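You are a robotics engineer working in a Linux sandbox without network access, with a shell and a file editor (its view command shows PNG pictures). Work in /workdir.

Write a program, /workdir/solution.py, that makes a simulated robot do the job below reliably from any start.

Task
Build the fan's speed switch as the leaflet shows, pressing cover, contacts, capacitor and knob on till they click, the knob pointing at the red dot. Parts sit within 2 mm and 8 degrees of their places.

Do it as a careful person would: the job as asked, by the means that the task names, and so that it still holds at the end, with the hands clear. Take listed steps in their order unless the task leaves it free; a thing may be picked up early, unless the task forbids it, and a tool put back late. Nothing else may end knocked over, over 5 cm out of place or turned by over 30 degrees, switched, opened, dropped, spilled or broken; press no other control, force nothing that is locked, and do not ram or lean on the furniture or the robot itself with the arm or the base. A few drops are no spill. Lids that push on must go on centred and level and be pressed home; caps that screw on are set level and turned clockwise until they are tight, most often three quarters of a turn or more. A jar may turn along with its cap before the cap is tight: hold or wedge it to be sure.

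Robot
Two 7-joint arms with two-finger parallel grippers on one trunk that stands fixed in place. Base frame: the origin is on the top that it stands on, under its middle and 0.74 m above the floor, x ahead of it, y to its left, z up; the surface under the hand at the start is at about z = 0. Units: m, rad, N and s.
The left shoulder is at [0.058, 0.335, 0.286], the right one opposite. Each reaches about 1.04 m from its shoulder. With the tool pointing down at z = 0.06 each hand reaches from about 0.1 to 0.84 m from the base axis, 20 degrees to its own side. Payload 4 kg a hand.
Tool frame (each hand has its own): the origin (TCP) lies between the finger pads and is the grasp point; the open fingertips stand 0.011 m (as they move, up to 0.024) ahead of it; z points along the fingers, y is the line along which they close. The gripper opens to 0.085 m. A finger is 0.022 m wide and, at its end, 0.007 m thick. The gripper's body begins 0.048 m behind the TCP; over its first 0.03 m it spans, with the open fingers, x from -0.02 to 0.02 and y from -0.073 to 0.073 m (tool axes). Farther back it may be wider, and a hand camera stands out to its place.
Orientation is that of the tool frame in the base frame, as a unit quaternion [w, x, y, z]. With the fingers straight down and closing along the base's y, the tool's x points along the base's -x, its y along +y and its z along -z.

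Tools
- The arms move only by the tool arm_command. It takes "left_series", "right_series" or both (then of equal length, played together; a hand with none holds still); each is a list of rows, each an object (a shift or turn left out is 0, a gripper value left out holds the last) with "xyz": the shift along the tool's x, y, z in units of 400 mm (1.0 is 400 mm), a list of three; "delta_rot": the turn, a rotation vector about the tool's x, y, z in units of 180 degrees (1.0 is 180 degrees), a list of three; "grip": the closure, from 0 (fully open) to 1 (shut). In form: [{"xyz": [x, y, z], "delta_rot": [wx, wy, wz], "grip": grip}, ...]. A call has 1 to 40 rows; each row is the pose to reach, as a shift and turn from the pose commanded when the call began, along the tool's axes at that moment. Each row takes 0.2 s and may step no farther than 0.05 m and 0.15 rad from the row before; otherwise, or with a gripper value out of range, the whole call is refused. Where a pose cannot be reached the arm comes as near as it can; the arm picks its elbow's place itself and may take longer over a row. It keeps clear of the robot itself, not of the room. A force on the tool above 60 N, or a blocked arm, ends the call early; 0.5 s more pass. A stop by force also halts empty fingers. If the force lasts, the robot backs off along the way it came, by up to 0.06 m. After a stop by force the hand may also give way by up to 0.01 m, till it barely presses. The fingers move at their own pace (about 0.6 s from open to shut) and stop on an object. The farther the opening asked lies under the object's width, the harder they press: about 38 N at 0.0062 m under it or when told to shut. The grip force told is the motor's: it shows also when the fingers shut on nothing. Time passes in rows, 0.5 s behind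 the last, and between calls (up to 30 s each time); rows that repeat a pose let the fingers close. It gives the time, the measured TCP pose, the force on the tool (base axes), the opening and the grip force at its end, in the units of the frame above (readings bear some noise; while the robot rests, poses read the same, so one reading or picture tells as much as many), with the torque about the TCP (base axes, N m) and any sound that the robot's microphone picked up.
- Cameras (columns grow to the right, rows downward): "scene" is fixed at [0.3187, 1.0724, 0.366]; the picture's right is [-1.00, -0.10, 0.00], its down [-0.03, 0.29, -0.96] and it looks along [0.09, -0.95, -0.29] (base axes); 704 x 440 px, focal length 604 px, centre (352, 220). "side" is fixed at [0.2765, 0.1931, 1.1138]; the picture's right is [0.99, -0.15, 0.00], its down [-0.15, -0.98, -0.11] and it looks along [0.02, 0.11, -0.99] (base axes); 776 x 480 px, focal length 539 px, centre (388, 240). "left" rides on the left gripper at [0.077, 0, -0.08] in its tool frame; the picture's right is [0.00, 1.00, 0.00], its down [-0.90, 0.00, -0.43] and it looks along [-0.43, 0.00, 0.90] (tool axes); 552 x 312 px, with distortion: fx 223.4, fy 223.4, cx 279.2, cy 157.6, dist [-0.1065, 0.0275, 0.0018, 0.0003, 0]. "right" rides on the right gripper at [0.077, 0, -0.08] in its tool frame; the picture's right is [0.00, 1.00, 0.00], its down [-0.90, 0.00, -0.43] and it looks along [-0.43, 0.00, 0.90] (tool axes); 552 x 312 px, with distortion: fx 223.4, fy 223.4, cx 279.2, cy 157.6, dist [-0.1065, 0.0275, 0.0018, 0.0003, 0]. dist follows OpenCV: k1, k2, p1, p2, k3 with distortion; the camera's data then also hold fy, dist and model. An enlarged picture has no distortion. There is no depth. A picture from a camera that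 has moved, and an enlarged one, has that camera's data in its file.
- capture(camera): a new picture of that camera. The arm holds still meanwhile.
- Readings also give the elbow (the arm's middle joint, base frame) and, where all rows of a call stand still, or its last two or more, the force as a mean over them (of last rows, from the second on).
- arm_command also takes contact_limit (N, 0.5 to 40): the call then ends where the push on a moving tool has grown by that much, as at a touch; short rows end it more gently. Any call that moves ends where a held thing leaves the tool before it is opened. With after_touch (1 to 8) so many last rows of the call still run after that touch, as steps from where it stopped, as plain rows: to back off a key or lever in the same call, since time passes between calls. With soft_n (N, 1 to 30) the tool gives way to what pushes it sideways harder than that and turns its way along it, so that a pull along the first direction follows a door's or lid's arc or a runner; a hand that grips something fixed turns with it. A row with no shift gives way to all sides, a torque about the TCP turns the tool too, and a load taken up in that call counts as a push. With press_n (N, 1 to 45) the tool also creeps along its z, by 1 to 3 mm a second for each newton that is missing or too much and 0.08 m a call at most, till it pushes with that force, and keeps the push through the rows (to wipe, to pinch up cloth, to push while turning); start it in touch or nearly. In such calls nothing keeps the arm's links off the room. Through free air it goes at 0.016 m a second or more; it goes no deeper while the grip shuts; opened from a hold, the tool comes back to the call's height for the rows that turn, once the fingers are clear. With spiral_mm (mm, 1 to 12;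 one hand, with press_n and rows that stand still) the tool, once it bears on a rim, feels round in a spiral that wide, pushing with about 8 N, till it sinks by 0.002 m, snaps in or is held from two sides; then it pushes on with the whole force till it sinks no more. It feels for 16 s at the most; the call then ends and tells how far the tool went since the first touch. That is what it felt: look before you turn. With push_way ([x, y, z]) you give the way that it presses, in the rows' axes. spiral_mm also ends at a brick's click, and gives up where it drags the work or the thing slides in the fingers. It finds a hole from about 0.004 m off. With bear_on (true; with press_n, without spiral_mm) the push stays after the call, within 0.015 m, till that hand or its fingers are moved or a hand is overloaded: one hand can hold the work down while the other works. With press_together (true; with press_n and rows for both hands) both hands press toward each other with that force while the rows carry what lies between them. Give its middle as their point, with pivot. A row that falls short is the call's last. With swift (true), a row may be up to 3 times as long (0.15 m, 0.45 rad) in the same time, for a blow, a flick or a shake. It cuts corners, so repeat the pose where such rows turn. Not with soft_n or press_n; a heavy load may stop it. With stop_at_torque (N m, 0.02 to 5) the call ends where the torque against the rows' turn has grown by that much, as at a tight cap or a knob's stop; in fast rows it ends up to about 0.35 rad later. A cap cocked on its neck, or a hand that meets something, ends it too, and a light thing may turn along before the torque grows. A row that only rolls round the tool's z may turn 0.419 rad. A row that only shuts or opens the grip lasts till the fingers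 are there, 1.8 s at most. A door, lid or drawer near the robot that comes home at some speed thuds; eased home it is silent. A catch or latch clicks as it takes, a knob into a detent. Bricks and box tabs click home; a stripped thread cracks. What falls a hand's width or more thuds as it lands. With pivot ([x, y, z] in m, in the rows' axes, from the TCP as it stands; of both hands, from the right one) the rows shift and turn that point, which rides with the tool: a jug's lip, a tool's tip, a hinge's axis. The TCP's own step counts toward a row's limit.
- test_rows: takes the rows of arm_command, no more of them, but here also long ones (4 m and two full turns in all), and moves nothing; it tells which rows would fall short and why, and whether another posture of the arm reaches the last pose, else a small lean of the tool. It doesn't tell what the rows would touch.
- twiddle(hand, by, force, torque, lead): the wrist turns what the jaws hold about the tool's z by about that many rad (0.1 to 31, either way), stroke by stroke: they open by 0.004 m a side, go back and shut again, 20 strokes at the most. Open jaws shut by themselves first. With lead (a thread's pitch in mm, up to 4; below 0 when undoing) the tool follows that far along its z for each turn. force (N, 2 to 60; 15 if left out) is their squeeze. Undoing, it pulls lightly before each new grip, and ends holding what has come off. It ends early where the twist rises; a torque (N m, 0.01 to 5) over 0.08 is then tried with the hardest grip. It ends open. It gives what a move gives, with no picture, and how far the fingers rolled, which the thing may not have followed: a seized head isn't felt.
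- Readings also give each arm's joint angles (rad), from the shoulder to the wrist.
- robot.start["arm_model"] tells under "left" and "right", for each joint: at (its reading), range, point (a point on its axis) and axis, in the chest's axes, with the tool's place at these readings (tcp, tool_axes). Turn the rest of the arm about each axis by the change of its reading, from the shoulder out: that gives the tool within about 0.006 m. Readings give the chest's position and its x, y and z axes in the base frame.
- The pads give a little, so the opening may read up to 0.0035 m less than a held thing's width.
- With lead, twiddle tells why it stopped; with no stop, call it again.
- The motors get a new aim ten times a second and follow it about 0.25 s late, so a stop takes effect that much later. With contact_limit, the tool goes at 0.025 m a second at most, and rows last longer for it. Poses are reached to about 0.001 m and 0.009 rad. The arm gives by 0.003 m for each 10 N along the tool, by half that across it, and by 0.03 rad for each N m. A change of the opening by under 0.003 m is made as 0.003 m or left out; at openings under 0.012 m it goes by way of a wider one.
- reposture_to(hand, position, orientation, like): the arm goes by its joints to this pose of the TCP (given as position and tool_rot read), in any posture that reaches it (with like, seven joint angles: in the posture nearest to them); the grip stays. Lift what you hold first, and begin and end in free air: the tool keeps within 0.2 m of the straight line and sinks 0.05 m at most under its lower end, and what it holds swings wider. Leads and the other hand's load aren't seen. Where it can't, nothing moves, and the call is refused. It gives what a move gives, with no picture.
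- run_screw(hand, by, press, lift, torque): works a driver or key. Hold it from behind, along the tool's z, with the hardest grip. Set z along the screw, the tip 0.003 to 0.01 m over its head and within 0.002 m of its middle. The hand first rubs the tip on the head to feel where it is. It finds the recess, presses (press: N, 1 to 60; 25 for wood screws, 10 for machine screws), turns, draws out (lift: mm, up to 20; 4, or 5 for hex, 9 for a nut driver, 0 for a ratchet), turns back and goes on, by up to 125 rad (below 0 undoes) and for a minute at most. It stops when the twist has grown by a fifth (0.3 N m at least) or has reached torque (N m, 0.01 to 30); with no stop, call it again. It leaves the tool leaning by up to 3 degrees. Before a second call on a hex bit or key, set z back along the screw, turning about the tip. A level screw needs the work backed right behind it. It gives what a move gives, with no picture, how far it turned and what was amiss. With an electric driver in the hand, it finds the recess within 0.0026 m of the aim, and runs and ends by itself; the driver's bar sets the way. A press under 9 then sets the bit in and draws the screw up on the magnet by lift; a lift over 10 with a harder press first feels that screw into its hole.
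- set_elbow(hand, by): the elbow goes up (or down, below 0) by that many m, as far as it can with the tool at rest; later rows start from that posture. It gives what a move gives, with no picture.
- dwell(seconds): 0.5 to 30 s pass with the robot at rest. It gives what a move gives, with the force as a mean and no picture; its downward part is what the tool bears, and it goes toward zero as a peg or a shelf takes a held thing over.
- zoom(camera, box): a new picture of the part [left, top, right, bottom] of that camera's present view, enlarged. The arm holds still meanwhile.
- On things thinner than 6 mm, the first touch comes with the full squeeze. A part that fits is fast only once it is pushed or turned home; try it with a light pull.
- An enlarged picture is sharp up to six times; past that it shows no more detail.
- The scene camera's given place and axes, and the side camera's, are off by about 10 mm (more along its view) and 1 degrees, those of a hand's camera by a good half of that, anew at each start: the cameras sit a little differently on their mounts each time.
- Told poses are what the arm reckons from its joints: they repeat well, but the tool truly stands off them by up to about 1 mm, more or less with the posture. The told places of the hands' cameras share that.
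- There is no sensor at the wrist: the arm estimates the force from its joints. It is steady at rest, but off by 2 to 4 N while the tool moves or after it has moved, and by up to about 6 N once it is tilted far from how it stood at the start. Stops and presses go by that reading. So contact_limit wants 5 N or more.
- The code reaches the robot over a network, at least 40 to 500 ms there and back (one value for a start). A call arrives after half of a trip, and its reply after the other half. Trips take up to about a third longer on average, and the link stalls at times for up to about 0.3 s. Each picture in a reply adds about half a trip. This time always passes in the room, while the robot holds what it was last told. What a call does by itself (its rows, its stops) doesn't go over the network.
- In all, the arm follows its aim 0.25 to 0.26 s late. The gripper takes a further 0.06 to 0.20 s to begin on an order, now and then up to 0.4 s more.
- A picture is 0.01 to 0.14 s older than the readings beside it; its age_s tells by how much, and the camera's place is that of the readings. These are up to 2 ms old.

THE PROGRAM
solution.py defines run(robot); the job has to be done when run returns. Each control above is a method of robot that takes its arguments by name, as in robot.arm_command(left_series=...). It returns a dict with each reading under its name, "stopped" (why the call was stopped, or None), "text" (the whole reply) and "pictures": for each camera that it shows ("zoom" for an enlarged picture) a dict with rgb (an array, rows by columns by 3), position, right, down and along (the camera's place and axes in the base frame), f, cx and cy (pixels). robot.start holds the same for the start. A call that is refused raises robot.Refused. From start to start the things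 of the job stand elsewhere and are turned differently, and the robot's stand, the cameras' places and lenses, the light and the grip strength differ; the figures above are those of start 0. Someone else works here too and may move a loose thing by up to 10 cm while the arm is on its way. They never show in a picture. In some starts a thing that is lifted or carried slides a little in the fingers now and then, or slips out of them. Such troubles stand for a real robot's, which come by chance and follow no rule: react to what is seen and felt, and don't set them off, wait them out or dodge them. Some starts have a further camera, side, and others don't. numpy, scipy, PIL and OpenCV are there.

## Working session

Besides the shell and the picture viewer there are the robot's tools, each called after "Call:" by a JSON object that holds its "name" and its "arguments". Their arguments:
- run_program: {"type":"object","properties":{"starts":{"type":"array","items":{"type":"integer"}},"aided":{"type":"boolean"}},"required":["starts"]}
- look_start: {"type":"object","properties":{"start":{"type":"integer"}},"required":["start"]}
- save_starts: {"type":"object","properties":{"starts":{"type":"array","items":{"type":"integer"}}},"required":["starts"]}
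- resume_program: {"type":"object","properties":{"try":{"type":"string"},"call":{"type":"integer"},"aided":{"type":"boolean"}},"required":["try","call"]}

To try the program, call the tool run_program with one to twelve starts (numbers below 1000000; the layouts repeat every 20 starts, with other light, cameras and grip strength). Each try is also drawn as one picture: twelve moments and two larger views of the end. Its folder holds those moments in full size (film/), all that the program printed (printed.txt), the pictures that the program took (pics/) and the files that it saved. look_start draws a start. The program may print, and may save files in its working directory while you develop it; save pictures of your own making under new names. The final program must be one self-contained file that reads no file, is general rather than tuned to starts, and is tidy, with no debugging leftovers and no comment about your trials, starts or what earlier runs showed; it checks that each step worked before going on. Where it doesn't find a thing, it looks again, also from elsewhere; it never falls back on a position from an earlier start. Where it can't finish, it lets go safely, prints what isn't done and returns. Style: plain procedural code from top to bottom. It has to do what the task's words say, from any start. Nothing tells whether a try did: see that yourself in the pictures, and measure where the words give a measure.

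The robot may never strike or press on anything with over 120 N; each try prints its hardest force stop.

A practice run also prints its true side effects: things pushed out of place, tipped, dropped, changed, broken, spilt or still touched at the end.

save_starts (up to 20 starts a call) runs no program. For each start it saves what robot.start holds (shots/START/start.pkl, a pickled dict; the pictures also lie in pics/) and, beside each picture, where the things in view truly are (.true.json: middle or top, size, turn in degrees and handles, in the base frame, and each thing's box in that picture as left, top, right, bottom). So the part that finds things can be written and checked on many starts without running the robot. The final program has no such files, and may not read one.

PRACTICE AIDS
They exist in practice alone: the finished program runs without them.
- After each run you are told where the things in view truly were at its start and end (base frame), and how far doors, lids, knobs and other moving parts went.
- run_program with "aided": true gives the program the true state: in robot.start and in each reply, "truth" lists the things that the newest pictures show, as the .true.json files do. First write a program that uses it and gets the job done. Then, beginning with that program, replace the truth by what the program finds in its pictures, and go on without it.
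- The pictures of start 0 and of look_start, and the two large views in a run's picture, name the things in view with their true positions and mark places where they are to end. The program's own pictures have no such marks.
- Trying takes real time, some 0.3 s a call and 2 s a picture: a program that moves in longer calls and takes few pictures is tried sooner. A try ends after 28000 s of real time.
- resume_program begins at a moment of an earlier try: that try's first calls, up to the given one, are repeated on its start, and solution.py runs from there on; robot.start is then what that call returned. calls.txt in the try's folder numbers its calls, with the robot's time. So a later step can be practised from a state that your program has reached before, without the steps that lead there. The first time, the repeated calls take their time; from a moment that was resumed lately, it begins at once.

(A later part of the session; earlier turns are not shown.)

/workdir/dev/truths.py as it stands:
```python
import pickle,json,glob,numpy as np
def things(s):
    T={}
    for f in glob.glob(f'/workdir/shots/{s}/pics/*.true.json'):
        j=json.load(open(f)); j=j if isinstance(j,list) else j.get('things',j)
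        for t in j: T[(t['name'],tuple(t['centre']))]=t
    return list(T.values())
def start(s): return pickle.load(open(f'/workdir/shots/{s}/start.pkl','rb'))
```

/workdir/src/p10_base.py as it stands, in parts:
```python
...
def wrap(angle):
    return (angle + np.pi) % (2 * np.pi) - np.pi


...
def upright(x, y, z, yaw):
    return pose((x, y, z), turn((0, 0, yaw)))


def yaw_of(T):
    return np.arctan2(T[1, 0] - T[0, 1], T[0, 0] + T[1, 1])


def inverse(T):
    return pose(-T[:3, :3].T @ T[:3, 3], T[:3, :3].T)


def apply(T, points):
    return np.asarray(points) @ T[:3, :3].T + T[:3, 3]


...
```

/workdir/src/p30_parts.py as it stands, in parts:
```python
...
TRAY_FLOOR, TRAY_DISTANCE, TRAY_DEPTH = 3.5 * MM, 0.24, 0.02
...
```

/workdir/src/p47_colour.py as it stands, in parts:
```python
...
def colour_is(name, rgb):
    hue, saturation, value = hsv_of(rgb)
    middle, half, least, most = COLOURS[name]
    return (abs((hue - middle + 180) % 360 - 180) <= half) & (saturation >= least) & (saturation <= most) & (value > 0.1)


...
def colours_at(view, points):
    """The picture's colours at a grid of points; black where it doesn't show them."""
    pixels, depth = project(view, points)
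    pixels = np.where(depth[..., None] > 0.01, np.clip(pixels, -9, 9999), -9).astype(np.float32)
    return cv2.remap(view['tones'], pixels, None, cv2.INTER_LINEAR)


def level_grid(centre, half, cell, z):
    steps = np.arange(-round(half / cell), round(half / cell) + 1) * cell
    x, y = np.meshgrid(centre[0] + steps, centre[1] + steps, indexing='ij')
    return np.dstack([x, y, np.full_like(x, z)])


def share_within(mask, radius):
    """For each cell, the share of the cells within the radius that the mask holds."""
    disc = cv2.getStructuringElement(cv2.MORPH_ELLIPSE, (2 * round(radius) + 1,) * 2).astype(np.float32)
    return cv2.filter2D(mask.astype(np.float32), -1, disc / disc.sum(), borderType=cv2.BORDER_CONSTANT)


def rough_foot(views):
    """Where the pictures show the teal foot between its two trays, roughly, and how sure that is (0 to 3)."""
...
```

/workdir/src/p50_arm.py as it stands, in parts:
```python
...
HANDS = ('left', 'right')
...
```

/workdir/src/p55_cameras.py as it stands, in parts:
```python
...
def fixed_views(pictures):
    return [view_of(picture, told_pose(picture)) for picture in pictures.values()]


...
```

```bash
cd /workdir && cat src/p85_pick.py src/p90_fit.py src/p95_run.py; cat dev/debug.py dev/lib.py
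```

```text
# ---------------------------------------------------------------- picking a part up

def tips_at(height, heading, pitch, gap):
    """The tool with the lowest edge of its fingertips at a height over the origin, pitched about the closing line."""
    R = turn((0, 0, heading)) @ DOWN @ turn((0, pitch, 0))
    return pose((height + 7 * MM * abs(np.sin(pitch))) * UP - finger_reach(gap) * R[:, 2], R)


def points_of(things):
    shares = np.linspace(0, 1, 10)[:, None, None]
    return np.concatenate([np.zeros((0, 3))] + [
        apply(T, (1 - shares) * shape['edges'][:, 0] + shares * shape['edges'][:, 1]).reshape(-1, 3) for shape, T in things])


def finger_room(T, gap, points):
    """How far the fingers at this gap stay from the points; below zero if they are in their way."""
    x, y, z = apply(inverse(T), points).T
    up = finger_reach(gap) - z
    back = gap / 2 + np.interp(up, np.array([3, 8, 26, 70]) * MM, np.array([6.6, 13.7, 13.8, 29]) * MM)
    return np.max([abs(x) - 11 * MM, gap / 2 - abs(y), abs(y) - back, -up], 0).min(initial=0.1)


def ways_to(poses, cost, **details):
    """For each arm that may reach these poses, an option with the details and its cost."""
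    return [dict(details, hand=hand, poses=poses, cost=cost + 4 * (hand != now['hand'])
                 + sum(crowding(hand, T) + 0.3 * abs(wrist_roll(hand, T)) for T in poses))
            for hand in HANDS if has_room(hand) and all(within_reach(hand, T) for T in poses)]


def choose(options, purpose):
    """The cheapest option that an arm can carry out. That arm takes over."""
    options = sorted(options, key=lambda option: option['cost'])
    for batch in (options[:6], options[6:24], options[24::3]):
        for option in sorted(batch, key=lambda option: option['hand'] != batch[0]['hand']):
            take_over(option['hand'])
            if reachable(option['hand'], *option['poses']):
                return option
    raise Trouble('no arm can reach to %s' % purpose)


def grip_options(part, step, tried):
    """The ways to take a part from where it lies to its place."""
    kind, goal = KINDS[part['kind']], now['foot'] @ seat_of(step)
    built = [(FITTINGS, now['foot']), *placed_things(now['foot'])]
    near = [thing(known) for known in now['loose'] if known is not part] + built
    near, built = [points[np.linalg.norm(points - T[:3, 3], axis=1) < 0.08]
                   for points, T in ((points_of(near), part['pose']), (points_of(built), goal))]
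    width, options = kind['width'] * MM, []
    for yaw in (0,) if kind['period'] else ALL_ROUND:
        for heading in kind['grips']:
            for pitch in PITCHES:
                grip = tips_at(kind['tip'] * MM, heading, pitch, width)
                start, end = nudged(part['pose'], (0, 0, 0, 0, 0, yaw)) @ grip, goal @ grip
                gap = max((width + 12 * MM, width + 6 * MM), key=lambda gap: min(finger_room(start, gap, near), 2 * MM))
                rooms = np.array([finger_room(start, gap, near), finger_room(end, width + step['release'] * MM, built)])
                cost = (12 * abs(pitch) + 3 * np.maximum(2 - rooms / MM, 0).sum()
                        + sum(4 * max(0.0, start[:3, 0] @ old[:3, 0]) for old in tried))
                options += ways_to([start, end], cost, yaw=yaw, grip=grip, gap=gap)
    return options


def holds(hand):
    """Whether the fingers are still held apart by the part."""
    return abs(opening(hand) - KINDS[now['held']['kind']]['width'] * MM) < 1.6 * MM


def pick_up(part, step, tried):
    """Takes the part in the fingers, and notes how it sits there."""
    option = choose(grip_options(part, step, tried), 'take the %s to its place' % part['kind'])
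    hand, grip = option['hand'], option['grip']
    part['pose'] = nudged(part['pose'], (0, 0, 0, 0, 0, option['yaw']))
    forget(part)
    now['lost'][part['kind']].append(part['pose'][:3, 3])
    tried.append(option['poses'][0])
    travel(hand, option['poses'][0], option['gap'])
    tried.pop()
    sight_part(hand, part, 5 * MM)
    start = part['pose'] @ grip
    if feel_down(hand, start, 10):
        tried.append(start)
        raise Trouble('the fingers met something on their way down to the %s' % part['kind'])
    sight_part(hand, part, 2.5 * MM)
    offset = (inverse(tool_pose(hand)) @ part['pose'] - inverse(grip))[:3, 3]
    set_fingers(hand, 0, touching=True)
    now['held'] = dict(kind=part['kind'], hold=shifted(inverse(grip), offset * (1, 0, 1)), source=part['pose'])
    if not holds(hand):
        tried.append(start)
        now['held'] = None
        set_fingers(hand, option['gap'], touching=True)
        raise Trouble('the fingers did not get hold of the %s' % part['kind'])
    now['lost'][part['kind']].pop()


def let_go(hand, by):
    now['held'] = None
    set_fingers(hand, opening(hand) + by, touching=True)
    lift_clear(hand)


def put_back(hand):
    """Sets the held part down where it was taken from."""
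    source = now['held']['source'] @ inverse(now['held']['hold'])
    travel(hand, source)
    feel_down(hand, source, 8)
    now['lost'][now['held']['kind']].append(source[:3, 3])
    let_go(hand, 8 * MM)


# ---------------------------------------------------------------- setting a part in

def hold_in(view, kind, hold, gap):
    """The held part's pose in a picture and its quality. The more it has sunk or swung, the better it has to fit."""
    shape, tool = KINDS[kind]['shape'], view['tool']
    gripped, pad = tool @ hold, tool @ pose((0, 0, finger_reach(gap) - 5 * MM))
    fits = []
    for sunk, swings, spread in ((0, 0, 0.05 * MM), (1.2 * MM, 0, 0.6 * MM), (4 * MM, 10, 1 * MM)):
        guesses = [nudged(pad, (0, 0, 0, 0, 0.03 * k, 0)) @ inverse(pad) @ gripped for k in range(-swings, swings + 1)]
        shifts = grid(0.6 * MM * tool[:3, 0], 0.5 * MM * tool[:3, 1], 0.6 * MM)
        shifts = np.concatenate([shifts - z * UP for z in np.arange(0, 2 * sunk + 1e-6, 0.6 * MM)])
        turns = abs(hold[:3, :3].T) @ (0.02, 0.03 if swings else 0.003, 0.02)
        fits += fits_of(view, shape, guesses, shifts, 0.6 * MM, np.r_[0.5 * MM, 0.5 * MM, spread, turns], [view['fingers']])

    def merit(fit):
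        change = difference(gripped, fit[0])
        swing = abs((hold[:3, :3] @ change[3:])[1])
        return fit[1] - min(0.13, 0.04 * np.linalg.norm(change[:3]) / MM) - min(0.15, swing)
    return max(fits, key=merit)


def sight_held(hand):
    """Measures how the part sits in the fingers."""
    held, kind = now['held'], now['held']['kind']
    view = look_at(hand, corners_of(kind, tool_pose(hand) @ held['hold']), 6 * MM)
    T, quality = hold_in(view, kind, held['hold'], opening(hand))
    if quality < 0.4:
        raise Trouble('the %s is not to be made out in the fingers' % kind)
    held['hold'] = inverse(view['tool']) @ T


def sight_foot(hand, step, span):
    """Measures the foot round the step's place. Tells whether it still stands about where it did."""
    margin = (25 + 0.6 * max(KINDS[step['kind']]['size'])) * MM
    view = look_at(hand, apply(now['foot'], np.array([step['place'], (0, 0, DECK)]) * MM), margin)
    T, quality = locate(view, FITTINGS, [now['foot']], grid((span, 0, 0), (0, span, 0), 0.6 * MM), 0.6 * MM,
                        (2 * MM, 2 * MM, 1 * MM, 0.002, 0.002, 0.01),
                        [view['fingers'], *held_things(hand), *placed_things(now['foot'])])
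    if quality > 0.5:
        now['foot'] = upright(*T[:3, 3], yaw_of(T))
    return quality > 0.5


def tool_for(step, height):
    """The tool's pose that brings the held part to a height (mm) over its place."""
    return raised(now['foot'] @ seat_of(step), height * MM) @ inverse(now['held']['hold'])


def is_guided(hand, step):
    """Whether the held part has gone far enough down, without being pushed aside."""
    error = (tool_pose(hand) - tool_for(step, step['guided']))[:3, 3]
    return now['snapped'] or (error[2] < 0 and np.linalg.norm(error[:2]) < 3.5 * MM)


def hover(hand, step):
    """Carries the held part to just over its guide, and measures both there."""
    for _ in range(3):
        travel(hand, tool_for(step, step['entry'] + 12))
        if sight_foot(hand, step, 4 * MM):
            if feel_down(hand, tool_for(step, step['entry'] + 5), 10):
                lift_clear(hand)
                sight_held(hand)
                continue
            sight_held(hand)
            if sight_foot(hand, step, 2 * MM):
                return
        find_foot(hand)
    raise Trouble('the %s could not be brought over its place' % step['kind'])


def set_in(hand, step):
    """Lowers the held part onto its place, feeling for it if it catches on the rim, and lets go."""
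    hover(hand, step)
    feel_down(hand, tool_for(step, -0.5), 10, 2.5 * MM)
    if not is_guided(hand, step):
        press(hand, 12, -UP, spiral_mm=2.5)
    if not is_guided(hand, step):
        raise Trouble('the %s does not go in' % step['kind'])
    let_go(hand, step['release'] * MM)


def sits_right(hand, step, height):
    """Whether a picture from where the hand stands shows the part in its place, at most a height (mm) over it.
    If it fits the picture clearly better beside its place, on its guide or tilted, that pose is noted."""
    seat, kind = now['foot'] @ seat_of(step), step['kind']
    shape, view = KINDS[kind]['shape'], look_at(hand, corners_of(kind, seat), 8 * MM)
    others = [view['fingers'], (FITTINGS, now['foot']), *placed_things(now['foot'], but=step)]
    T, quality = locate(view, shape, [raised(seat, z * MM) for z in np.arange(0, height + 0.1, 0.7)], np.zeros((1, 3)),
                        0.5 * MM, (0.1 * MM, 0.1 * MM, 1 * MM, 0.02, 0.02, 0.05), others)
    guesses = [raised(seat, z * MM) for z in np.linspace(0, min(step['entry'], 14), 5)]
    guesses += [nudged(guesses[2], (0, 0, 0, *tilt * axis, 0)) for axis in np.eye(2) for tilt in TILTS]
    astray, better = locate(view, shape, guesses, grid(8 * MM * seat[:3, 0], 8 * MM * seat[:3, 1], 0.7 * MM), 0.7 * MM,
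                            (1 * MM, 1 * MM, 1 * MM, 0.04, 0.04, 0.05), others)
    (here, depth), (there, _) = [project(view, corners_of(kind, P)) for P in (T, astray)]
    if better > max(0.55, quality + 0.1) and (np.linalg.norm(there - here, axis=1) * depth).mean() / view['f'] > 1.2 * MM:
        now['astray'] = astray
        return False
    error = abs(difference(seat, T))
    return quality > 0.42 and error[:2].max() < 1.5 * MM and error[2] < (height + 2) * MM and error[3:].max() < 0.12


def look_from(step, dislike):
    """Takes the working hand's camera to another side of the step's place, and measures the foot from there."""
    hand = now['hand']
    go_over(hand, apply(now['foot'], seat_of(step)[:3, 3]), 0.1, FULL_OPENING, dislike)
    if not sight_foot(hand, step, 4 * MM):
        find_foot(hand)
        sight_foot(hand, step, 4 * MM)


def is_in_place(step, height):
    """Whether the part is seen in its place, from one side or from two more. The bar shows that only from its side."""
    hand, headings, now['astray'] = now['hand'], [], None
    if step['kind'] == 'latch bar':
        look_from(step, lambda heading: abs(np.cos(heading - yaw_of(now['foot']))))
    while not sits_right(hand, step, height):
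        if len(headings) == 2:
            return False
        headings.append(heading_of(now['aim'][hand]))
        look_from(step, elsewhere(*headings))
    return True


def thumbs_on(step, heading, pitch):
    """The tool with its fingertips on the middle of the part's top, in the foot's axes."""
    T = tips_at(KINDS[step['kind']]['size'][2] * MM, heading, pitch, step['thumbs'] * MM)
    return seat_of(step) @ shifted(T, 7 * MM * np.sign(T[2, 0].round(2)) * T[:3, 0] * (1, 1, 0))


def press_home(step):
    """Presses on the part's top with the fingertips, harder and harder, till it snaps in. False if no part is there."""
    options = []
    for heading in FRONT_AND_BACK if step['thumbs'] else FRONT_AND_BACK + SIDES:
        for pitch in PITCHES if heading in FRONT_AND_BACK else (0,):
            T = now['foot'] @ thumbs_on(step, heading, pitch)
            options += ways_to([T], 60 * abs(pitch) + effort(now['hand'], now['aim'][now['hand']], T),
                               thumbs=thumbs_on(step, heading, pitch))
    option = choose(options, 'press the %s home' % step['kind'])
    hand = option['hand']
    travel(hand, now['foot'] @ option['thumbs'], step['thumbs'] * MM)
    if not sight_foot(hand, step, 4 * MM):
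        find_foot(hand)
        raise Trouble('the foot is not where it was')
    if not feel_down(hand, raised(now['foot'] @ option['thumbs'], -8 * MM), 7, 3.5 * MM):
        return False
    for force in (16, 26, 36, 45):
        if not now['snapped']:
            press(hand, force, -give(hand))
    if not now['snapped']:
        send(hand, [shifted(now['aim'][hand], -give(hand) * (55 - load(hand)))] * 4, touching=True)
    lift_clear(hand)
    if not now['snapped']:
        raise Trouble('the %s does not snap in' % step['kind'])
    return True


# ---------------------------------------------------------------- the job

def clear_hand():
    """Lifts the working hand, and puts back what it still holds. What it has lost is looked for under it."""
    hand = now['hand']
    for action in (lift_clear, put_back):
        if now['held'] and not holds(hand):
            now['lost'][now['held']['kind']].append(tool_pose(hand)[:3, 3])
            now['held'] = None
        if now['held'] or action is lift_clear:
            action(hand)


def do_step(step):
    """Fetches the step's part, sets it in and presses it home; where something goes wrong, looks and tries anew."""
    kind, snaps = step['kind'], 'thumbs' in step
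    tried, standing, now['snapped'] = [], False, False
    for _ in range(7):
        try:
            clear_hand()
            if not standing:
                part = find_part(kind)
                if part is None:
                    break
                pick_up(part, step, tried)
                set_in(now['hand'], step)
                standing = True
            if snaps and now['snapped']:
                return
            if is_in_place(step, step['guided'] if snaps else 0) and (not snaps or press_home(step)):
                return
            standing = False
            if now['astray'] is None:
                now['lost'][kind].append(apply(now['foot'], seat_of(step)[:3, 3]))
            else:
                now['loose'].append(dict(kind=kind, pose=now['astray'], score=1.0))
            raise Trouble('the %s is not in its place' % kind)
        except Trouble as trouble:
            print('Trying again: %s.' % trouble)
    raise Trouble('the %s could not be found or fitted' % kind)


def parts_amiss():
    """Looks the finished switch over, from a height that leaves the hand clear of it. Names what doesn't sit right."""
    hand = now['hand']
    go_over(hand, now['foot'][:3, 3], 0.15, FULL_OPENING)
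    sight_foot(hand, STEPS[-1], 4 * MM)
    return [step['kind'] for step in STEPS if step['kind'] not in ('latch bar', 'spring') and not is_in_place(step, 0)]


def withdraw():
    """Leaves the work with empty fingers. What can't be put back is set down under the hand."""
    hand = now['hand']
    try:
        clear_hand()
    except Trouble:
        if now['held']:
            feel_down(hand, raised(now['aim'][hand], hanging(hand) - now['aim'][hand][2, 3]), 8)
            let_go(hand, 8 * MM)


def run(robot):
    begin(robot)
    try:
        set_out(robot)
        for step in STEPS[len(now['placed']):]:
            do_step(step)
            now['placed'].append(step)
        amiss = parts_amiss()
        print('Not seen in place at the end: %s.' % ', '.join(amiss) if amiss else 'The speed switch is built.')
    except Trouble as trouble:
        missing = [step['kind'] for step in STEPS if step not in now['placed']]
        print('Stopped: %s. Not done: %s.' % (trouble, ', '.join(missing) or 'the last look'))
        if now['hand']:
            withdraw()


# ======== development logging
import pickle, time as _time, traceback
LOG=[]
def log(*a):
    with open('trace.txt','a') as f: print(*a,file=f)
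np.set_printoptions(suppress=True,linewidth=220,precision=3)
def mm(v): return np.round(np.asarray(v)*1e3,1)
def keep(view,shape=None,T=None,q=0,others=(),tag='',**k):
    v={a:b for a,b in view.items() if a not in('tones','rgb','fingers')}; v['jpg']=cv2.imencode('.webp',view['rgb'],[cv2.IMWRITE_WEBP_QUALITY,96])[1]; v['opening']=opening(now['hand']) if now.get('hand') else 0
    name=lambda s:next((n for n,K in KINDS.items() if K['shape'] is s),'FITTINGS' if s is FITTINGS else 'FOOT' if s is FOOT else None)
    LOG.append(dict(view=v,shape=(name(shape) or 'FOOT') if shape is not None else None,T=T,q=q,others=[(name(s),P) for s,P in others if name(s)],tag=tag,truth=now.get('truth'),**k)); return len(LOG)-1
def caller(n=2):
    import sys
    return sys._getframe(n).f_code.co_name
_send=send
def send(hand,poses,gap=None,touching=False,**o):
    s=_send(hand,poses,gap,touching,**o); r=now['reading']; o.pop('push_way',0)
    log('    send',hand[0],caller(3),len(poses),'' if gap is None else 'gap %.4f'%gap,o or '','to',mm(poses[-1][:3,3]),'err',mm(tool_pose(hand)[:3,3]-poses[-1][:3,3]),'F',r[hand+'_ft_force'],'op',r[hand+'_opening'],'el',np.round(r[hand+'_elbow'],3),'%.2f'%elbow_aside(hand),'q7',r[hand+'_joint angles'][6],[l[:170] for l in r['text'].split('\n') if not l.startswith(('left','right','chest','time'))] or '','t',r['time'])
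    return s
_locate=locate
def locate(view,shape,guesses,shifts,step,spread,others=(),**k):
    t=_time.time(); T,q=_locate(view,shape,guesses,shifts,step,spread,others,**k)
    if caller() not in QUIET:
        i=keep(view,shape,T,q,others,caller(),guess=guesses[0]); log('  locate#%d'%i,caller(),LOG[i]['shape'],'q %.2f'%q,'d',mm(difference(guesses[0],T)),'%.1fs'%(_time.time()-t))
    return T,q
QUIET=('parts_in','fit_patch')
_mosaic=mosaic
def mosaic(hand,centre,half):
    v=_mosaic(hand,centre,half); log('  mosaic#%d'%keep(v,tag='mosaic',foot=now['foot'],bench=now['bench'],placed=list(now['placed'])),mm(centre)); return v
_solve=solve_mount
def solve_mount(hand,s):
    r=_solve(hand,s); log('  mount',hand,len(s),'rms %.2f'%r,mm(difference(CAMERA_MOUNT,now['mount'][hand])),'foot',mm(now['foot'][:3,3]),round(np.degrees(yaw_of(now['foot'])),2)); return r
_reach=reachable
def reachable(hand,*g):
    r=_reach(hand,*g)
    if not r: log('  unreachable',hand,caller(),[(np.round(T[:3,3]*1e3).astype(int).tolist(),round(np.degrees(heading_of(T))),np.round(lean_of(T),2).tolist()) for T in g],now.get('why','')[28:125])
    return r
_parts_in=parts_in
def parts_in(view):
    t=_time.time(); r=_parts_in(view); log('  parts',[(p['kind'],mm(p['pose'][:3,3]).tolist(),round(np.degrees(yaw_of(p['pose']))),round(float(p['score']),2)) for p in r],'%.1fs'%(_time.time()-t))
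    log('  odd truth',[(t['name'],t['centre'],t['foot_top_z'],t['yaw'],t['tilt']) for t in now.get('truth') or [] if t['tilt']>3 and 'leaf' not in t['name']]); return r
_choose=choose
def choose(*a):
    t=_time.time(); o=_choose(*a); log('  choose',caller(),o['hand'],'cost %.1f gap %.0f'%(o['cost'],o.get('gap',0)*1e3),'lean',np.round(lean_of(o['poses'][0]),2),'rolls',np.round([wrist_roll(o['hand'],T) for T in o['poses']],2),'%.1fs'%(_time.time()-t)); return o
_do=do_step
def do_step(step):
    log('=====',len(now['placed']),step['kind'],'t',now['reading']['time'],'call',CALLS[0])
    pickle.dump({k:({a:b for a,b in v.items() if a!='pictures'} if k=='reading' else v) for k,v in now.items() if k!='robot'},open('state%d.pkl'%len(now['placed']),'wb'))
    return _do(step)
CALLS=[0]
RESUME=None
_begin,_set_out=begin,set_out
def begin(robot):
    if not RESUME: return _begin(robot)
    now.clear(); now.update(pickle.load(open(RESUME,'rb')),robot=robot)
def set_out(robot):
    if not RESUME: _set_out(robot)
_ft=find_trays
def find_trays(h):
    a=yaw_of(now['bench']); _ft(h); log('  trays',np.round(now['trays'],3)[:,:2].tolist(),'bench %.0f -> %.0f'%(np.degrees(a),np.degrees(yaw_of(now['bench']))))
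_dot=find_red_dot
def find_red_dot(s):
    a=_dot(s); log('  dot %.1f'%np.degrees(a)); return a
_out=is_guided
def is_guided(hand,step):
    h=_out(hand,step); log('  out',mm(difference(now['foot']@seat_of(step),tool_pose(hand)@now['held']['hold'])),h,now['snapped']); return h
def true_of(kind,near):
    c=[t for t in now.get('truth') or [] if kind.split()[0] in t['name']]
    return min(c,key=lambda t:np.linalg.norm(t['centre']-near)) if c else None
_held=sight_held
def sight_held(hand):
    H=now['held']['hold']; kind=now['held']['kind']
    try: _held(hand)
    finally:
        c=apply(tool_pose(hand)@H,(0,0,KINDS[kind]['size'][2]/2*MM)); t=true_of(kind,c)
        log('  hold',mm(now['held']['hold'][:3,3]-H[:3,3]),mm(turn_of(now['held']['hold']@inverse(H))),*(('TRUE',mm(tool_pose(hand)[:3,:3].T@(t['centre']-c)),t['tilt']) if t else ()))
_sits=sits_right
def sits_right(hand,step,h):
    r=_sits(hand,step,h); S=now['foot']@seat_of(step); t=true_of(step['kind'],S[:3,3]); log('  sits',r,*(('TRUE',mm(S[:3,:3].T@(t['centre']-S[:3,3])),t['foot_top_z'],t['tilt']) if t else ())); return r
class Spy:
    def __init__(s,r): s.r=r; s.start=r.start; s.Refused=r.Refused
    def __getattr__(s,n):
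        f=getattr(s.r,n)
        def g(**k):
            CALLS[0]+=1
            try: x=f(**k)
            except s.r.Refused as e: log('  REFUSED',n,e); raise
            if n=='test_rows': now['why']=x['text'][:170]
            if n in('reposture_to','set_elbow'): log('  ',n,k.get('by',''),x[k['hand']+'_joint angles'],x[k['hand']+'_elbow'],x['stopped'],x['time'])
            if 'truth' in x and n in('zoom','capture'): now['truth']=x['truth']
            if n in('zoom','capture','test_rows') and 'heard' in x['text']: log('  HEARD in',n,[l for l in x['text'].split('\n') if 'heard' in l])
            return x
        return g
_Trouble=Trouble
class Trouble(_Trouble):
    def __init__(s,*a): super().__init__(*a); log('!!! TROUBLE',caller(),*a)
_run=run
def run(robot):
    t=_time.time()
    try: _run(Spy(robot))
    except Exception: log(traceback.format_exc()); raise
    finally:
        pickle.dump(LOG,open('log.pkl','wb')); log('real %.0f s'%(_time.time()-t))
import glob,pickle,sys,time
sys.path.insert(0,'/workdir/dev')
for _f in sorted(glob.glob('/workdir/src/p*.py')): exec(compile(open(_f).read(),_f,'exec'))
from truths import things,start
np.set_printoptions(precision=3,suppress=True,linewidth=200)
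def draw(view,shape,T,others=(),k=1,img=None,col=(0,255,255),count=600):
    if img is None: img=cv2.resize(view['rgb'][...,::-1],None,fx=k,fy=k,interpolation=cv2.INTER_CUBIC)
    pts=edge_points(view,shape,T,others,count)
    for u in project(view,apply(T,pts['at']))[0]:
        cv2.circle(img,tuple(np.round(((u+.5)*k-.5)*16).astype(int)),9,col,-1,cv2.LINE_AA,4)
    return img
def tile(ims,cols,name='/workdir/dev/m.png'):
    h=max(i.shape[0] for i in ims); w=max(i.shape[1] for i in ims)
    ims=[np.pad(i,((0,h-i.shape[0]),(0,w-i.shape[1]),(0,0))) for i in ims]
    while len(ims)%cols: ims.append(np.zeros_like(ims[0]))
    cv2.imwrite(name,np.vstack([np.hstack(ims[i:i+cols]) for i in range(0,len(ims),cols)]))
def label(im,t):
    im=np.ascontiguousarray(im); cv2.putText(im,str(t),(3,12),0,0.45,(255,0,255),1); return im
def retone(v):
    v['tones']=cv2.GaussianBlur(v['rgb'].astype(np.float32),(0,0),0.7); return v
def load(run):
    L=pickle.load(open(sorted(glob.glob(f'/workdir/runs/{run}/log.pkl') or glob.glob(f'/workdir/runs/{run}*/log.pkl'))[0],'rb'))
    sh=lambda n:FITTINGS if n=='FITTINGS' else FOOT if n=='FOOT' else KINDS[n]['shape']
    for l in L:
        v=l['view']; v['rgb']=cv2.imdecode(v['jpg'],1); retone(v); v['fingers']=(finger_shape(v['opening'],.4),v['tool'])
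        l['name']=l['shape']; l['shape']=sh(l['shape']) if l['shape'] else None; l['others']=[v['fingers']]+[(sh(n),P) for n,P in l['others']]
    return L
NAMES={'blue switch key':'blue key','red switch key':'red key','white switch key':'white key','yellow switch key':'yellow key','capacitor':'capacitor','contact block':'contact','key spring':'spring','latch bar':'latch bar','switch cover':'cover','timer knob':'knob'}
def true_parts(s):
    out=[]
    for k in (s%20,s%20+100,s%20+220,s%20+340):
        for t in things(k):
            if t['name'] in NAMES and not any(np.linalg.norm(T[:2,3]-t['centre'][:2])<.01 for _,T in out): out.append((NAMES[t['name']],upright(*t['centre'][:2],TRAY_FLOOR,np.radians(t['yaw']))))
    return out
def mosaics(pat='01[46]_*'):
    import os
    for d in sorted(glob.glob('/workdir/runs/'+pat)):
        run=os.path.basename(d)
        for i,l in enumerate(load(run)):
            if l['tag']=='mosaic': yield run,i,l
def each(pat,*tags):
    import os
    sh=lambda n:FITTINGS if n=='FITTINGS' else FOOT if n=='FOOT' else KINDS[n]['shape']
    for d in sorted(sum([glob.glob('/workdir/runs/'+p+'/log.pkl') for p in pat.split()],[])):
        run=d.split('/')[-2]
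        for i,l in enumerate(pickle.load(open(d,'rb'))):
            if l['tag'] not in tags: continue
            l=dict(l); v=l['view']=dict(l['view']); v['rgb']=cv2.imdecode(v['jpg'],1); retone(v); v['fingers']=(finger_shape(v['opening'],.4),v['tool'])
            l['name']=l['shape']; l['shape']=sh(l['shape']) if l['shape'] else None; l['others']=[v['fingers']]+[(sh(n),P) for n,P in l['others']]
            yield run,i,l
def tru(l):
    k=l['name']; c=apply(l['T'],(0,0,KINDS[k]['size'][2]/2*MM))
    ts=[t for t in l['truth'] or [] if NAMES.get(t['name'])==k]
    return min(ts,key=lambda t:np.linalg.norm(t['centre']-c)) if ts else None
```

```bash
cd /workdir && cat dev/truths.py; cat dev/sub.py; ls shots/446 shots/446/pics; ls runs | tail -30; cat > dev/t_rough.py <<'E'
from lib import *
import os
for s in sorted(int(x) for x in os.listdir('/workdir/shots') if x.isdigit()):
    st=start(s); pics=st['pictures']
    f=[t for t in things(s) if 'foot' in t['name']]
    if not f: print(s,'nofoot'); continue
    f=f[0]; out=[]
    for cams in (['scene'],['side'],list(pics)):
        v={n:pics[n] for n in cams if n in pics}
        if not v: out.append('   -   '.ljust(24)); continue
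        sure,b=rough_foot(fixed_views(v))
        if b is None: out.append('none'.ljust(24)); continue
        out.append(('%.2f d%3.0f yaw%5.0f'%(sure,np.linalg.norm(b[:2,3]-f['centre'][:2])*1e3,np.degrees(wrap(yaw_of(b)-np.radians(f['yaw']))))).ljust(24))
    print(s,*out)
E
cd dev && OMP_NUM_THREADS=1 python t_rough.py
```

```text
import pickle,json,glob,numpy as np
def things(s):
    T={}
    for f in glob.glob(f'/workdir/shots/{s}/pics/*.true.json'):
        j=json.load(open(f)); j=j if isinstance(j,list) else j.get('things',j)
        for t in j: T[(t['name'],tuple(t['centre']))]=t
    return list(T.values())
def start(s): return pickle.load(open(f'/workdir/shots/{s}/start.pkl','rb'))
def sub(f,a,b):
    f='/workdir/src/'+f if not f.startswith('/') else f
    s=open(f).read(); assert s.count(a)==1,(f,a,s.count(a)); open(f,'w').write(s.replace(a,b))
def between(f,a,b,new):
    f='/workdir/src/'+f if not f.startswith('/') else f
    s=open(f).read(); i=s.index(a); j=s.index(b,i) if b else len(s); open(f,'w').write(s[:i]+new+s[j:])
shots/446:
pics
start.pkl

shots/446/pics:
000_left.json
000_left.png
000_left.true.json
000_right.json
000_right.png
000_right.true.json
000_scene.json
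000_scene.png
000_scene.true.json
000_side.json
000_side.png
000_side.true.json
023_start45
023_start47
023_start64
023_start74
023_start79
023_start81
024_start401
024_start404
024_start407
024_start414
024_start418
024_start419
025_start421
025_start424
025_start434
025_start437
025_start438
025_start439
026_start421
027_start421
028_start440
028_start441
028_start442
028_start443
028_start445
028_start446
028_start448
028_start454
028_start458
028_start459
0 1.97 d 24 yaw   -4       2.50 d  4 yaw   -4       2.50 d  4 yaw   -4      
1 2.15 d 61 yaw   -1       2.35 d  8 yaw    5       2.35 d  8 yaw    5      
2 2.20 d 35 yaw   -1       2.55 d 11 yaw    2       2.55 d 11 yaw    2      
3 1.95 d 32 yaw    2       2.34 d 17 yaw    2       2.39 d 11 yaw    2      
4 2.33 d 21 yaw  -12       2.41 d 25 yaw   -6       2.42 d  8 yaw  -15      
5 2.29 d  9 yaw   -8       2.54 d 31 yaw   -5       2.54 d 31 yaw   -5      
6 2.37 d 15 yaw  -10       2.44 d 15 yaw   -7       2.49 d 15 yaw   -4      
7 2.14 d 25 yaw  -14       2.40 d 19 yaw  -17       2.45 d 13 yaw  -17      
8 1.97 d 84 yaw    4       2.43 d 11 yaw    4       2.43 d 11 yaw    4      
9 1.98 d 23 yaw  -12       2.54 d 23 yaw  -12       2.54 d 23 yaw  -12      
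10 1.90 d 23 yaw   -2       2.41 d  7 yaw   -2       2.44 d  7 yaw   -2      
11 2.00 d 26 yaw   -3       2.52 d 19 yaw    6       2.52 d 19 yaw    6      
12 2.51 d 21 yaw   -1       2.58 d 26 yaw   -1       2.60 d 26 yaw   -1      
13 2.34 d  6 yaw    4       2.52 d 12 yaw    4       2.52 d 12 yaw    4      
14 2.12 d 23 yaw  -13       2.40 d  9 yaw   -4       2.45 d 13 yaw   -7      
15 2.04 d 19 yaw    4       2.42 d 17 yaw    1       2.42 d 17 yaw    1      
16 1.94 d 92 yaw  -17       2.54 d  5 yaw  -17       2.54 d  5 yaw  -17      
17 2.24 d  8 yaw  -12       2.24 d 20 yaw   -6       2.26 d 14 yaw  -12      
18 2.43 d 23 yaw    2       2.29 d  9 yaw   11       2.46 d 23 yaw    2      
19 2.33 d 27 yaw    6       2.47 d 16 yaw    9       2.47 d 16 yaw    9      
100 2.08 d 11 yaw   -1       2.45 d  6 yaw   -4       2.45 d  6 yaw   -4      
101 2.26 d 23 yaw    2       1.35 d 40 yaw   29       2.26 d 23 yaw    2      
102 1.87 d 28 yaw   -1       2.50 d 12 yaw    5       2.52 d 12 yaw    5      
103 2.16 d 25 yaw    2       2.38 d  3 yaw   -1       2.38 d  3 yaw   -1      
104 2.15 d 45 yaw   -6       2.40 d 16 yaw   -9       2.44 d  8 yaw   -9      
105 2.03 d 65 yaw   -2       2.53 d  6 yaw   -5       2.53 d  6 yaw   -5      
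106 1.99 d 66 yaw   -7       2.52 d 13 yaw   -7       2.52 d 13 yaw   -7      
107 2.28 d 13 yaw  -17       2.39 d 27 yaw  -17       2.39 d 13 yaw  -17      
108 2.05 d 14 yaw    7       2.44 d 11 yaw    7       2.44 d 11 yaw    7      
109 2.23 d 14 yaw   -9       2.45 d  9 yaw  -12       2.45 d  9 yaw  -12      
110 2.15 d 23 yaw   -2       2.37 d 17 yaw   -2       2.37 d 17 yaw   -2      
111 2.04 d 89 yaw    3       2.58 d  4 yaw    3       2.58 d  4 yaw    3      
112 1.99 d 74 yaw   -1       2.47 d  9 yaw   -1       2.47 d  9 yaw   -1      
113 2.17 d 24 yaw    7       2.45 d 31 yaw    4       2.45 d 31 yaw    4      
114 2.06 d 75 yaw   -4       2.44 d 25 yaw   -7       2.53 d 25 yaw   -4      
115 2.25 d 33 yaw    4       2.54 d  5 yaw    4       2.55 d 19 yaw    4      
116 2.30 d 21 yaw  -17       2.43 d 15 yaw  -20       2.43 d 15 yaw  -20      
117 2.34 d 14 yaw   -9       2.55 d  9 yaw   -9       2.56 d  8 yaw  -12      
118 2.41 d 31 yaw    2       2.48 d  4 yaw    2       2.48 d  4 yaw    2      
119 2.39 d 23 yaw    9       1.67 d 24 yaw   12       2.43 d 23 yaw    6      
221 2.15 d 51 yaw    2       2.53 d 12 yaw    5       2.53 d 12 yaw    5      
222 2.16 d 35 yaw    2       2.38 d 15 yaw    2       2.38 d 15 yaw    2      
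224 2.25 d 35 yaw   -6       2.28 d  8 yaw  -12       2.34 d 38 yaw   -6      
226 2.09 d  1 yaw  -13       2.48 d 11 yaw  -10       2.48 d 11 yaw  -10      
229 2.14 d 40 yaw  -15       2.49 d 27 yaw  -12       2.49 d 27 yaw  -12      
233 2.17 d 31 yaw    4       2.44 d 14 yaw    4       2.44 d 14 yaw    4      
234 2.20 d  7 yaw   -4       2.22 d 11 yaw   -4       2.26 d 11 yaw   -4      
237 2.24 d 24 yaw  -15       2.31 d 29 yaw   -9       2.40 d  8 yaw  -12      
238 2.37 d 54 yaw    8       2.48 d 18 yaw    5       2.52 d 18 yaw   11      
239 1.11 d 31 yaw   12       2.49 d 29 yaw    6       2.51 d 29 yaw    9      
341 2.32 d 38 yaw    5       2.48 d 20 yaw    5       2.48 d 20 yaw    5      
342 2.06 d 21 yaw    5       2.42 d 24 yaw    5       2.42 d 24 yaw    5      
344 2.19 d 55 yaw   -9       2.45 d  8 yaw  -12       2.45 d  8 yaw  -12      
346 2.19 d 28 yaw   -7       2.54 d 10 yaw   -4       2.54 d 10 yaw   -4      
349 2.26 d 18 yaw  -15       2.55 d 14 yaw  -12       2.55 d 14 yaw  -12      
353 2.07 d 45 yaw    1       2.64 d 12 yaw    4       2.64 d 12 yaw    4      
354 2.28 d  3 yaw   -7       2.35 d  3 yaw   -4       2.37 d 19 yaw   -4      
357 2.32 d  2 yaw  -12       2.51 d  8 yaw   -9       2.51 d  8 yaw   -9      
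358 2.26 d  6 yaw    5       2.11 d 44 yaw   -4       2.32 d 27 yaw   -1      
359 2.34 d 13 yaw    6       2.13 d 22 yaw    0       2.49 d 23 yaw    6      
438 2.33 d 27 yaw   -1       2.47 d 23 yaw    5       2.51 d 23 yaw   11      
446 2.03 d 76 yaw  170       2.33 d 23 yaw   -7       2.33 d 23 yaw   -7      
```

View /workdir/shots/446/pics/000_scene.png

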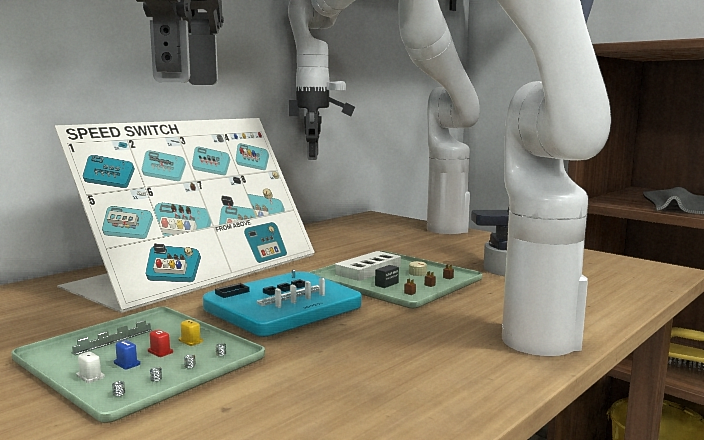

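```bash
cd /workdir/dev && cat > t_side.py <<'E'
from lib import *
import os
for s in sorted(int(x) for x in os.listdir('/workdir/shots') if x.isdigit()):
    st=start(s); pics=st['pictures']; th=things(s)
    f=[t for t in th if 'foot' in t['name']][0]
    tr=[t for t in th if 'tray' in t['name']]
    d=np.array(tr[0]['centre'])-np.array(tr[-1]['centre']); yaw=np.arctan2(d[1],d[0])
    if np.cos(yaw-np.radians(f['yaw']))<0: yaw+=np.pi
    B=inverse(upright(*f['centre'][:2],0,yaw))
    bases=[np.r_[st['arm_model'][h]['point'][0][:2],0] for h in HANDS]
    near=min(bases,key=lambda b:np.linalg.norm(b[:2]-f['centre'][:2]))
    p=pics['scene']
    if s<20 or s>340: print(s,'yaw %4.0f'%np.degrees(wrap(yaw)),'origin',apply(B,(0,0,0))[:2],'near',apply(B,near)[:2],'scene',apply(B,p['position']),'look',B[:2,:2]@np.array(p['along'][:2]),'side' in pics)
E
OMP_NUM_THREADS=1 python t_side.py
```

```text
Traceback (most recent call last):
  File "/workdir/dev/t_side.py", line 7, in <module>
    d=np.array(tr[0]['centre'])-np.array(tr[-1]['centre']); yaw=np.arctan2(d[1],d[0])
               ~~^^^
IndexError: list index out of range
```

```bash
cd /workdir/dev && python - <<'E'
from truths import *
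print(sorted({t['name'] for t in things(446)}))
E
sed -i "s/    tr=\[t for t in th if 'tray' in t\['name'\]\]/    tr=[t for t in th if 'leaf' in t['name']]/; s/    d=np.array(tr\[0\].*/    yaw=np.radians(f['yaw'])/" t_side.py; sed -i "s/,'side' in pics)/,'leaf',[(apply(B,t['centre']),round(t['yaw']-f['yaw'])) for t in tr[:1]],'side' in pics)/" t_side.py; OMP_NUM_THREADS=1 python t_side.py
```

```text
['blue switch key', 'capacitor', 'contact block', 'key spring', 'latch bar', 'red switch key', 'switch cover', 'timer knob', 'weighted fan foot', 'white switch key', 'yellow switch key']
0 yaw -131 origin [ 0.393 -0.117] near [ 0.105 -0.288] scene [-0.625 -0.58   0.366] look [0.658 0.696] leaf [] True
1 yaw -101 origin [-0.042 -0.245] near [ 0.27  -0.123] scene [-0.801 -0.197  0.411] look [0.926 0.141] leaf [] True
2 yaw -143 origin [ 0.431 -0.063] near [ 0.184 -0.29 ] scene [-0.765 -0.322  0.402] look [0.883 0.323] leaf [] True
3 yaw -137 origin [ 0.405 -0.089] near [ 0.136 -0.29 ] scene [-0.615 -0.561  0.431] look [0.665 0.662] leaf [] True
4 yaw  -84 origin [-0.107 -0.204] near [ 0.228 -0.179] scene [-0.489 -0.34   0.849] look [0.514 0.381] leaf [] True
5 yaw -133 origin [ 0.425 -0.141] near [ 0.143 -0.322] scene [-0.751 -0.058  0.672] look [ 0.795 -0.005] leaf [] True
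6 yaw -140 origin [ 0.436 -0.105] near [ 0.178 -0.319] scene [ 0.64  -0.404  0.719] look [-0.569  0.501] leaf [] True
7 yaw -130 origin [ 0.413 -0.173] near [ 0.122 -0.339] scene [-0.797 -0.337  0.391] look [0.889 0.334] leaf [] True
8 yaw -148 origin [ 0.432 -0.024] near [ 0.206 -0.272] scene [-0.55  -0.677  0.348] look [0.598 0.751] leaf [] True
9 yaw -126 origin [ 0.4   -0.171] near [ 0.098 -0.317] scene [ 0.783 -0.642  0.923] look [-0.623  0.473] leaf [] True
10 yaw -133 origin [ 0.426 -0.1  ] near [ 0.144 -0.282] scene [-0.744 -0.395  0.378] look [0.836 0.446] leaf [] True
11 yaw -141 origin [ 0.416 -0.071] near [ 0.162 -0.289] scene [-0.698 -0.5    0.388] look [0.77  0.546] leaf [] True
12 yaw -134 origin [ 0.403 -0.127] near [ 0.124 -0.313] scene [-0.751 -0.176  0.701] look [0.768 0.167] leaf [] True
13 yaw -142 origin [ 0.429 -0.036] near [ 0.179 -0.259] scene [ 0.593 -0.244  0.812] look [-0.621  0.232] leaf [] True
14 yaw  -89 origin [ 0.126 -0.189] near [-0.203 -0.123] scene [ 0.424 -0.469  0.793] look [-0.487  0.463] leaf [(array([0.01 , 0.312, 0.133]), -3)] True
15 yaw -136 origin [ 0.407 -0.094] near [ 0.134 -0.29 ] scene [-0.627 -0.529  0.488] look [0.673 0.6  ] leaf [] True
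16 yaw -130 origin [ 0.393 -0.173] near [ 0.102 -0.339] scene [-0.831 -0.326  0.331] look [0.904 0.36 ] leaf [] True
17 yaw  -87 origin [-0.113 -0.226] near [ 0.22  -0.184] scene [-0.485 -0.409  0.814] look [0.563 0.353] leaf [] True
18 yaw  -56 origin [-0.358 -0.202] near [-0.051 -0.337] scene [-0.689 -0.247  0.774] look [0.639 0.346] leaf [] True
19 yaw  -99 origin [ 0.152 -0.166] near [-0.183 -0.159] scene [ 0.557 -0.355  0.759] look [-0.619  0.341] leaf [] True
341 yaw -101 origin [-0.042 -0.245] near [ 0.27  -0.123] scene [-0.814 -0.014  0.386] look [ 0.948 -0.028] leaf [] True
342 yaw -143 origin [ 0.431 -0.063] near [ 0.184 -0.29 ] scene [-0.713 -0.456  0.35 ] look [0.812 0.519] leaf [] True
344 yaw  -84 origin [-0.107 -0.204] near [ 0.228 -0.179] scene [-0.806  0.001  0.473] look [ 0.888 -0.059] leaf [] True
346 yaw -140 origin [ 0.436 -0.105] near [ 0.178 -0.319] scene [-0.77  -0.385  0.437] look [0.865 0.344] leaf [] True
349 yaw -126 origin [ 0.4   -0.171] near [ 0.098 -0.317] scene [-0.827 -0.193  0.337] look [0.945 0.212] leaf [] True
353 yaw -142 origin [ 0.429 -0.036] near [ 0.179 -0.259] scene [-0.782 -0.356  0.385] look [0.871 0.389] leaf [] True
354 yaw  -89 origin [ 0.126 -0.189] near [-0.203 -0.123] scene [ 0.591 -0.593  1.109] look [-0.503  0.448] leaf [] True
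357 yaw  -87 origin [-0.113 -0.226] near [ 0.22  -0.184] scene [-0.812  0.112  0.375] look [ 0.938 -0.16 ] leaf [] True
358 yaw  -56 origin [-0.358 -0.202] near [-0.051 -0.337] scene [0.702 0.252 0.643] look [-0.727 -0.351] leaf [] True
359 yaw  -99 origin [ 0.152 -0.166] near [-0.183 -0.159] scene [-0.706 -0.132  0.726] look [0.74  0.128] leaf [] True
438 yaw  -56 origin [-0.358 -0.202] near [-0.051 -0.337] scene [-0.44  -0.45   0.862] look [0.452 0.442] leaf [] True
446 yaw -140 origin [ 0.436 -0.105] near [ 0.178 -0.319] scene [-0.517 -0.729  0.328] look [0.642 0.736] leaf [] True
```

```bash
cd /workdir/dev && cat > t_rough2.py <<'E'
from lib import *
import os
def rf(views,rt,rg,z,p):
    cell = 0.01
    floor = level_grid((0.2, 0), 0.8, cell, z)
    colours = [colours_at(view, floor) for view in views]
    teal, green = [np.max([share_within(colour_is(name, rgb), r / cell) for rgb in colours], 0)
                   for name,r in (('teal',rt), ('green',rg))]
    best = 0.0, None
    for yaw in np.arange(0, np.pi, np.pi / 60):
        x, y = TRAY_DISTANCE / cell * np.array([np.cos(yaw), np.sin(yaw)])
        trays = [cv2.warpAffine(green, np.array([[1, 0, side * y], [0, 1, side * x]]), green.shape) for side in (-1, 1)]
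        score = teal * (p + sum(trays))
        if score.max() > best[0]:
            x, y, _ = floor[np.unravel_index(score.argmax(), score.shape)]
            best = score.max(), upright(x, y, 0, yaw)
    return best
S=sorted(int(x) for x in os.listdir('/workdir/shots') if x.isdigit())
D=[]
for s in S:
    st=start(s); f=[t for t in things(s) if 'foot' in t['name']][0]
    D.append((fixed_views({'scene':st['pictures']['scene']}),f))
for par in [(0.085,0.085,0.015,1),(0.085,0.12,0.015,1),(0.07,0.12,0.015,1),(0.07,0.12,0.02,0.3),(0.085,0.12,0.024,0.3),(0.06,0.11,0.02,0.5)]:
    r=[(rf(v,*par),f) for v,f in D]
    d=np.array([np.linalg.norm(b[:2,3]-f['centre'][:2])*1e3 for (s,b),f in r]); y=np.array([np.degrees(wrap(2*(yaw_of(b)-np.radians(f['yaw'])))/2) for (s,b),f in r])
    print(par,'d mean %.0f'%d.mean(),np.sort(d)[-6:].round(),'yaw',np.sort(abs(y))[-4:].round(),'sure',np.sort([s for (s,b),f in r])[:3])
E
OMP_NUM_THREADS=1 python t_rough2.py
```

```text
(0.085, 0.085, 0.015, 1) d mean 31 [74. 75. 76. 84. 89. 92.] yaw [15. 17. 17. 17.] sure [1.106 1.867 1.9  ]
(0.085, 0.12, 0.015, 1) d mean 30 [66. 72. 74. 74. 89. 92.] yaw [14. 15. 16. 18.] sure [0.973 1.678 1.679]
(0.07, 0.12, 0.015, 1) d mean 37 [ 75.  82.  84.  84.  93. 101.] yaw [14. 15. 15. 16.] sure [1.084 1.701 1.728]
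(0.07, 0.12, 0.02, 0.3) d mean 42 [ 90.  93.  94.  96. 102. 123.] yaw [13. 14. 15. 15.] sure [0.667 1.092 1.138]
(0.085, 0.12, 0.024, 0.3) d mean 40 [ 90.  93.  94.  96. 102. 114.] yaw [15. 15. 16. 18.] sure [0.591 1.045 1.096]
(0.06, 0.11, 0.02, 0.5) d mean 52 [ 97. 102. 103. 104. 112. 128.] yaw [13. 14. 14. 15.] sure [0.901 1.457 1.468]
```

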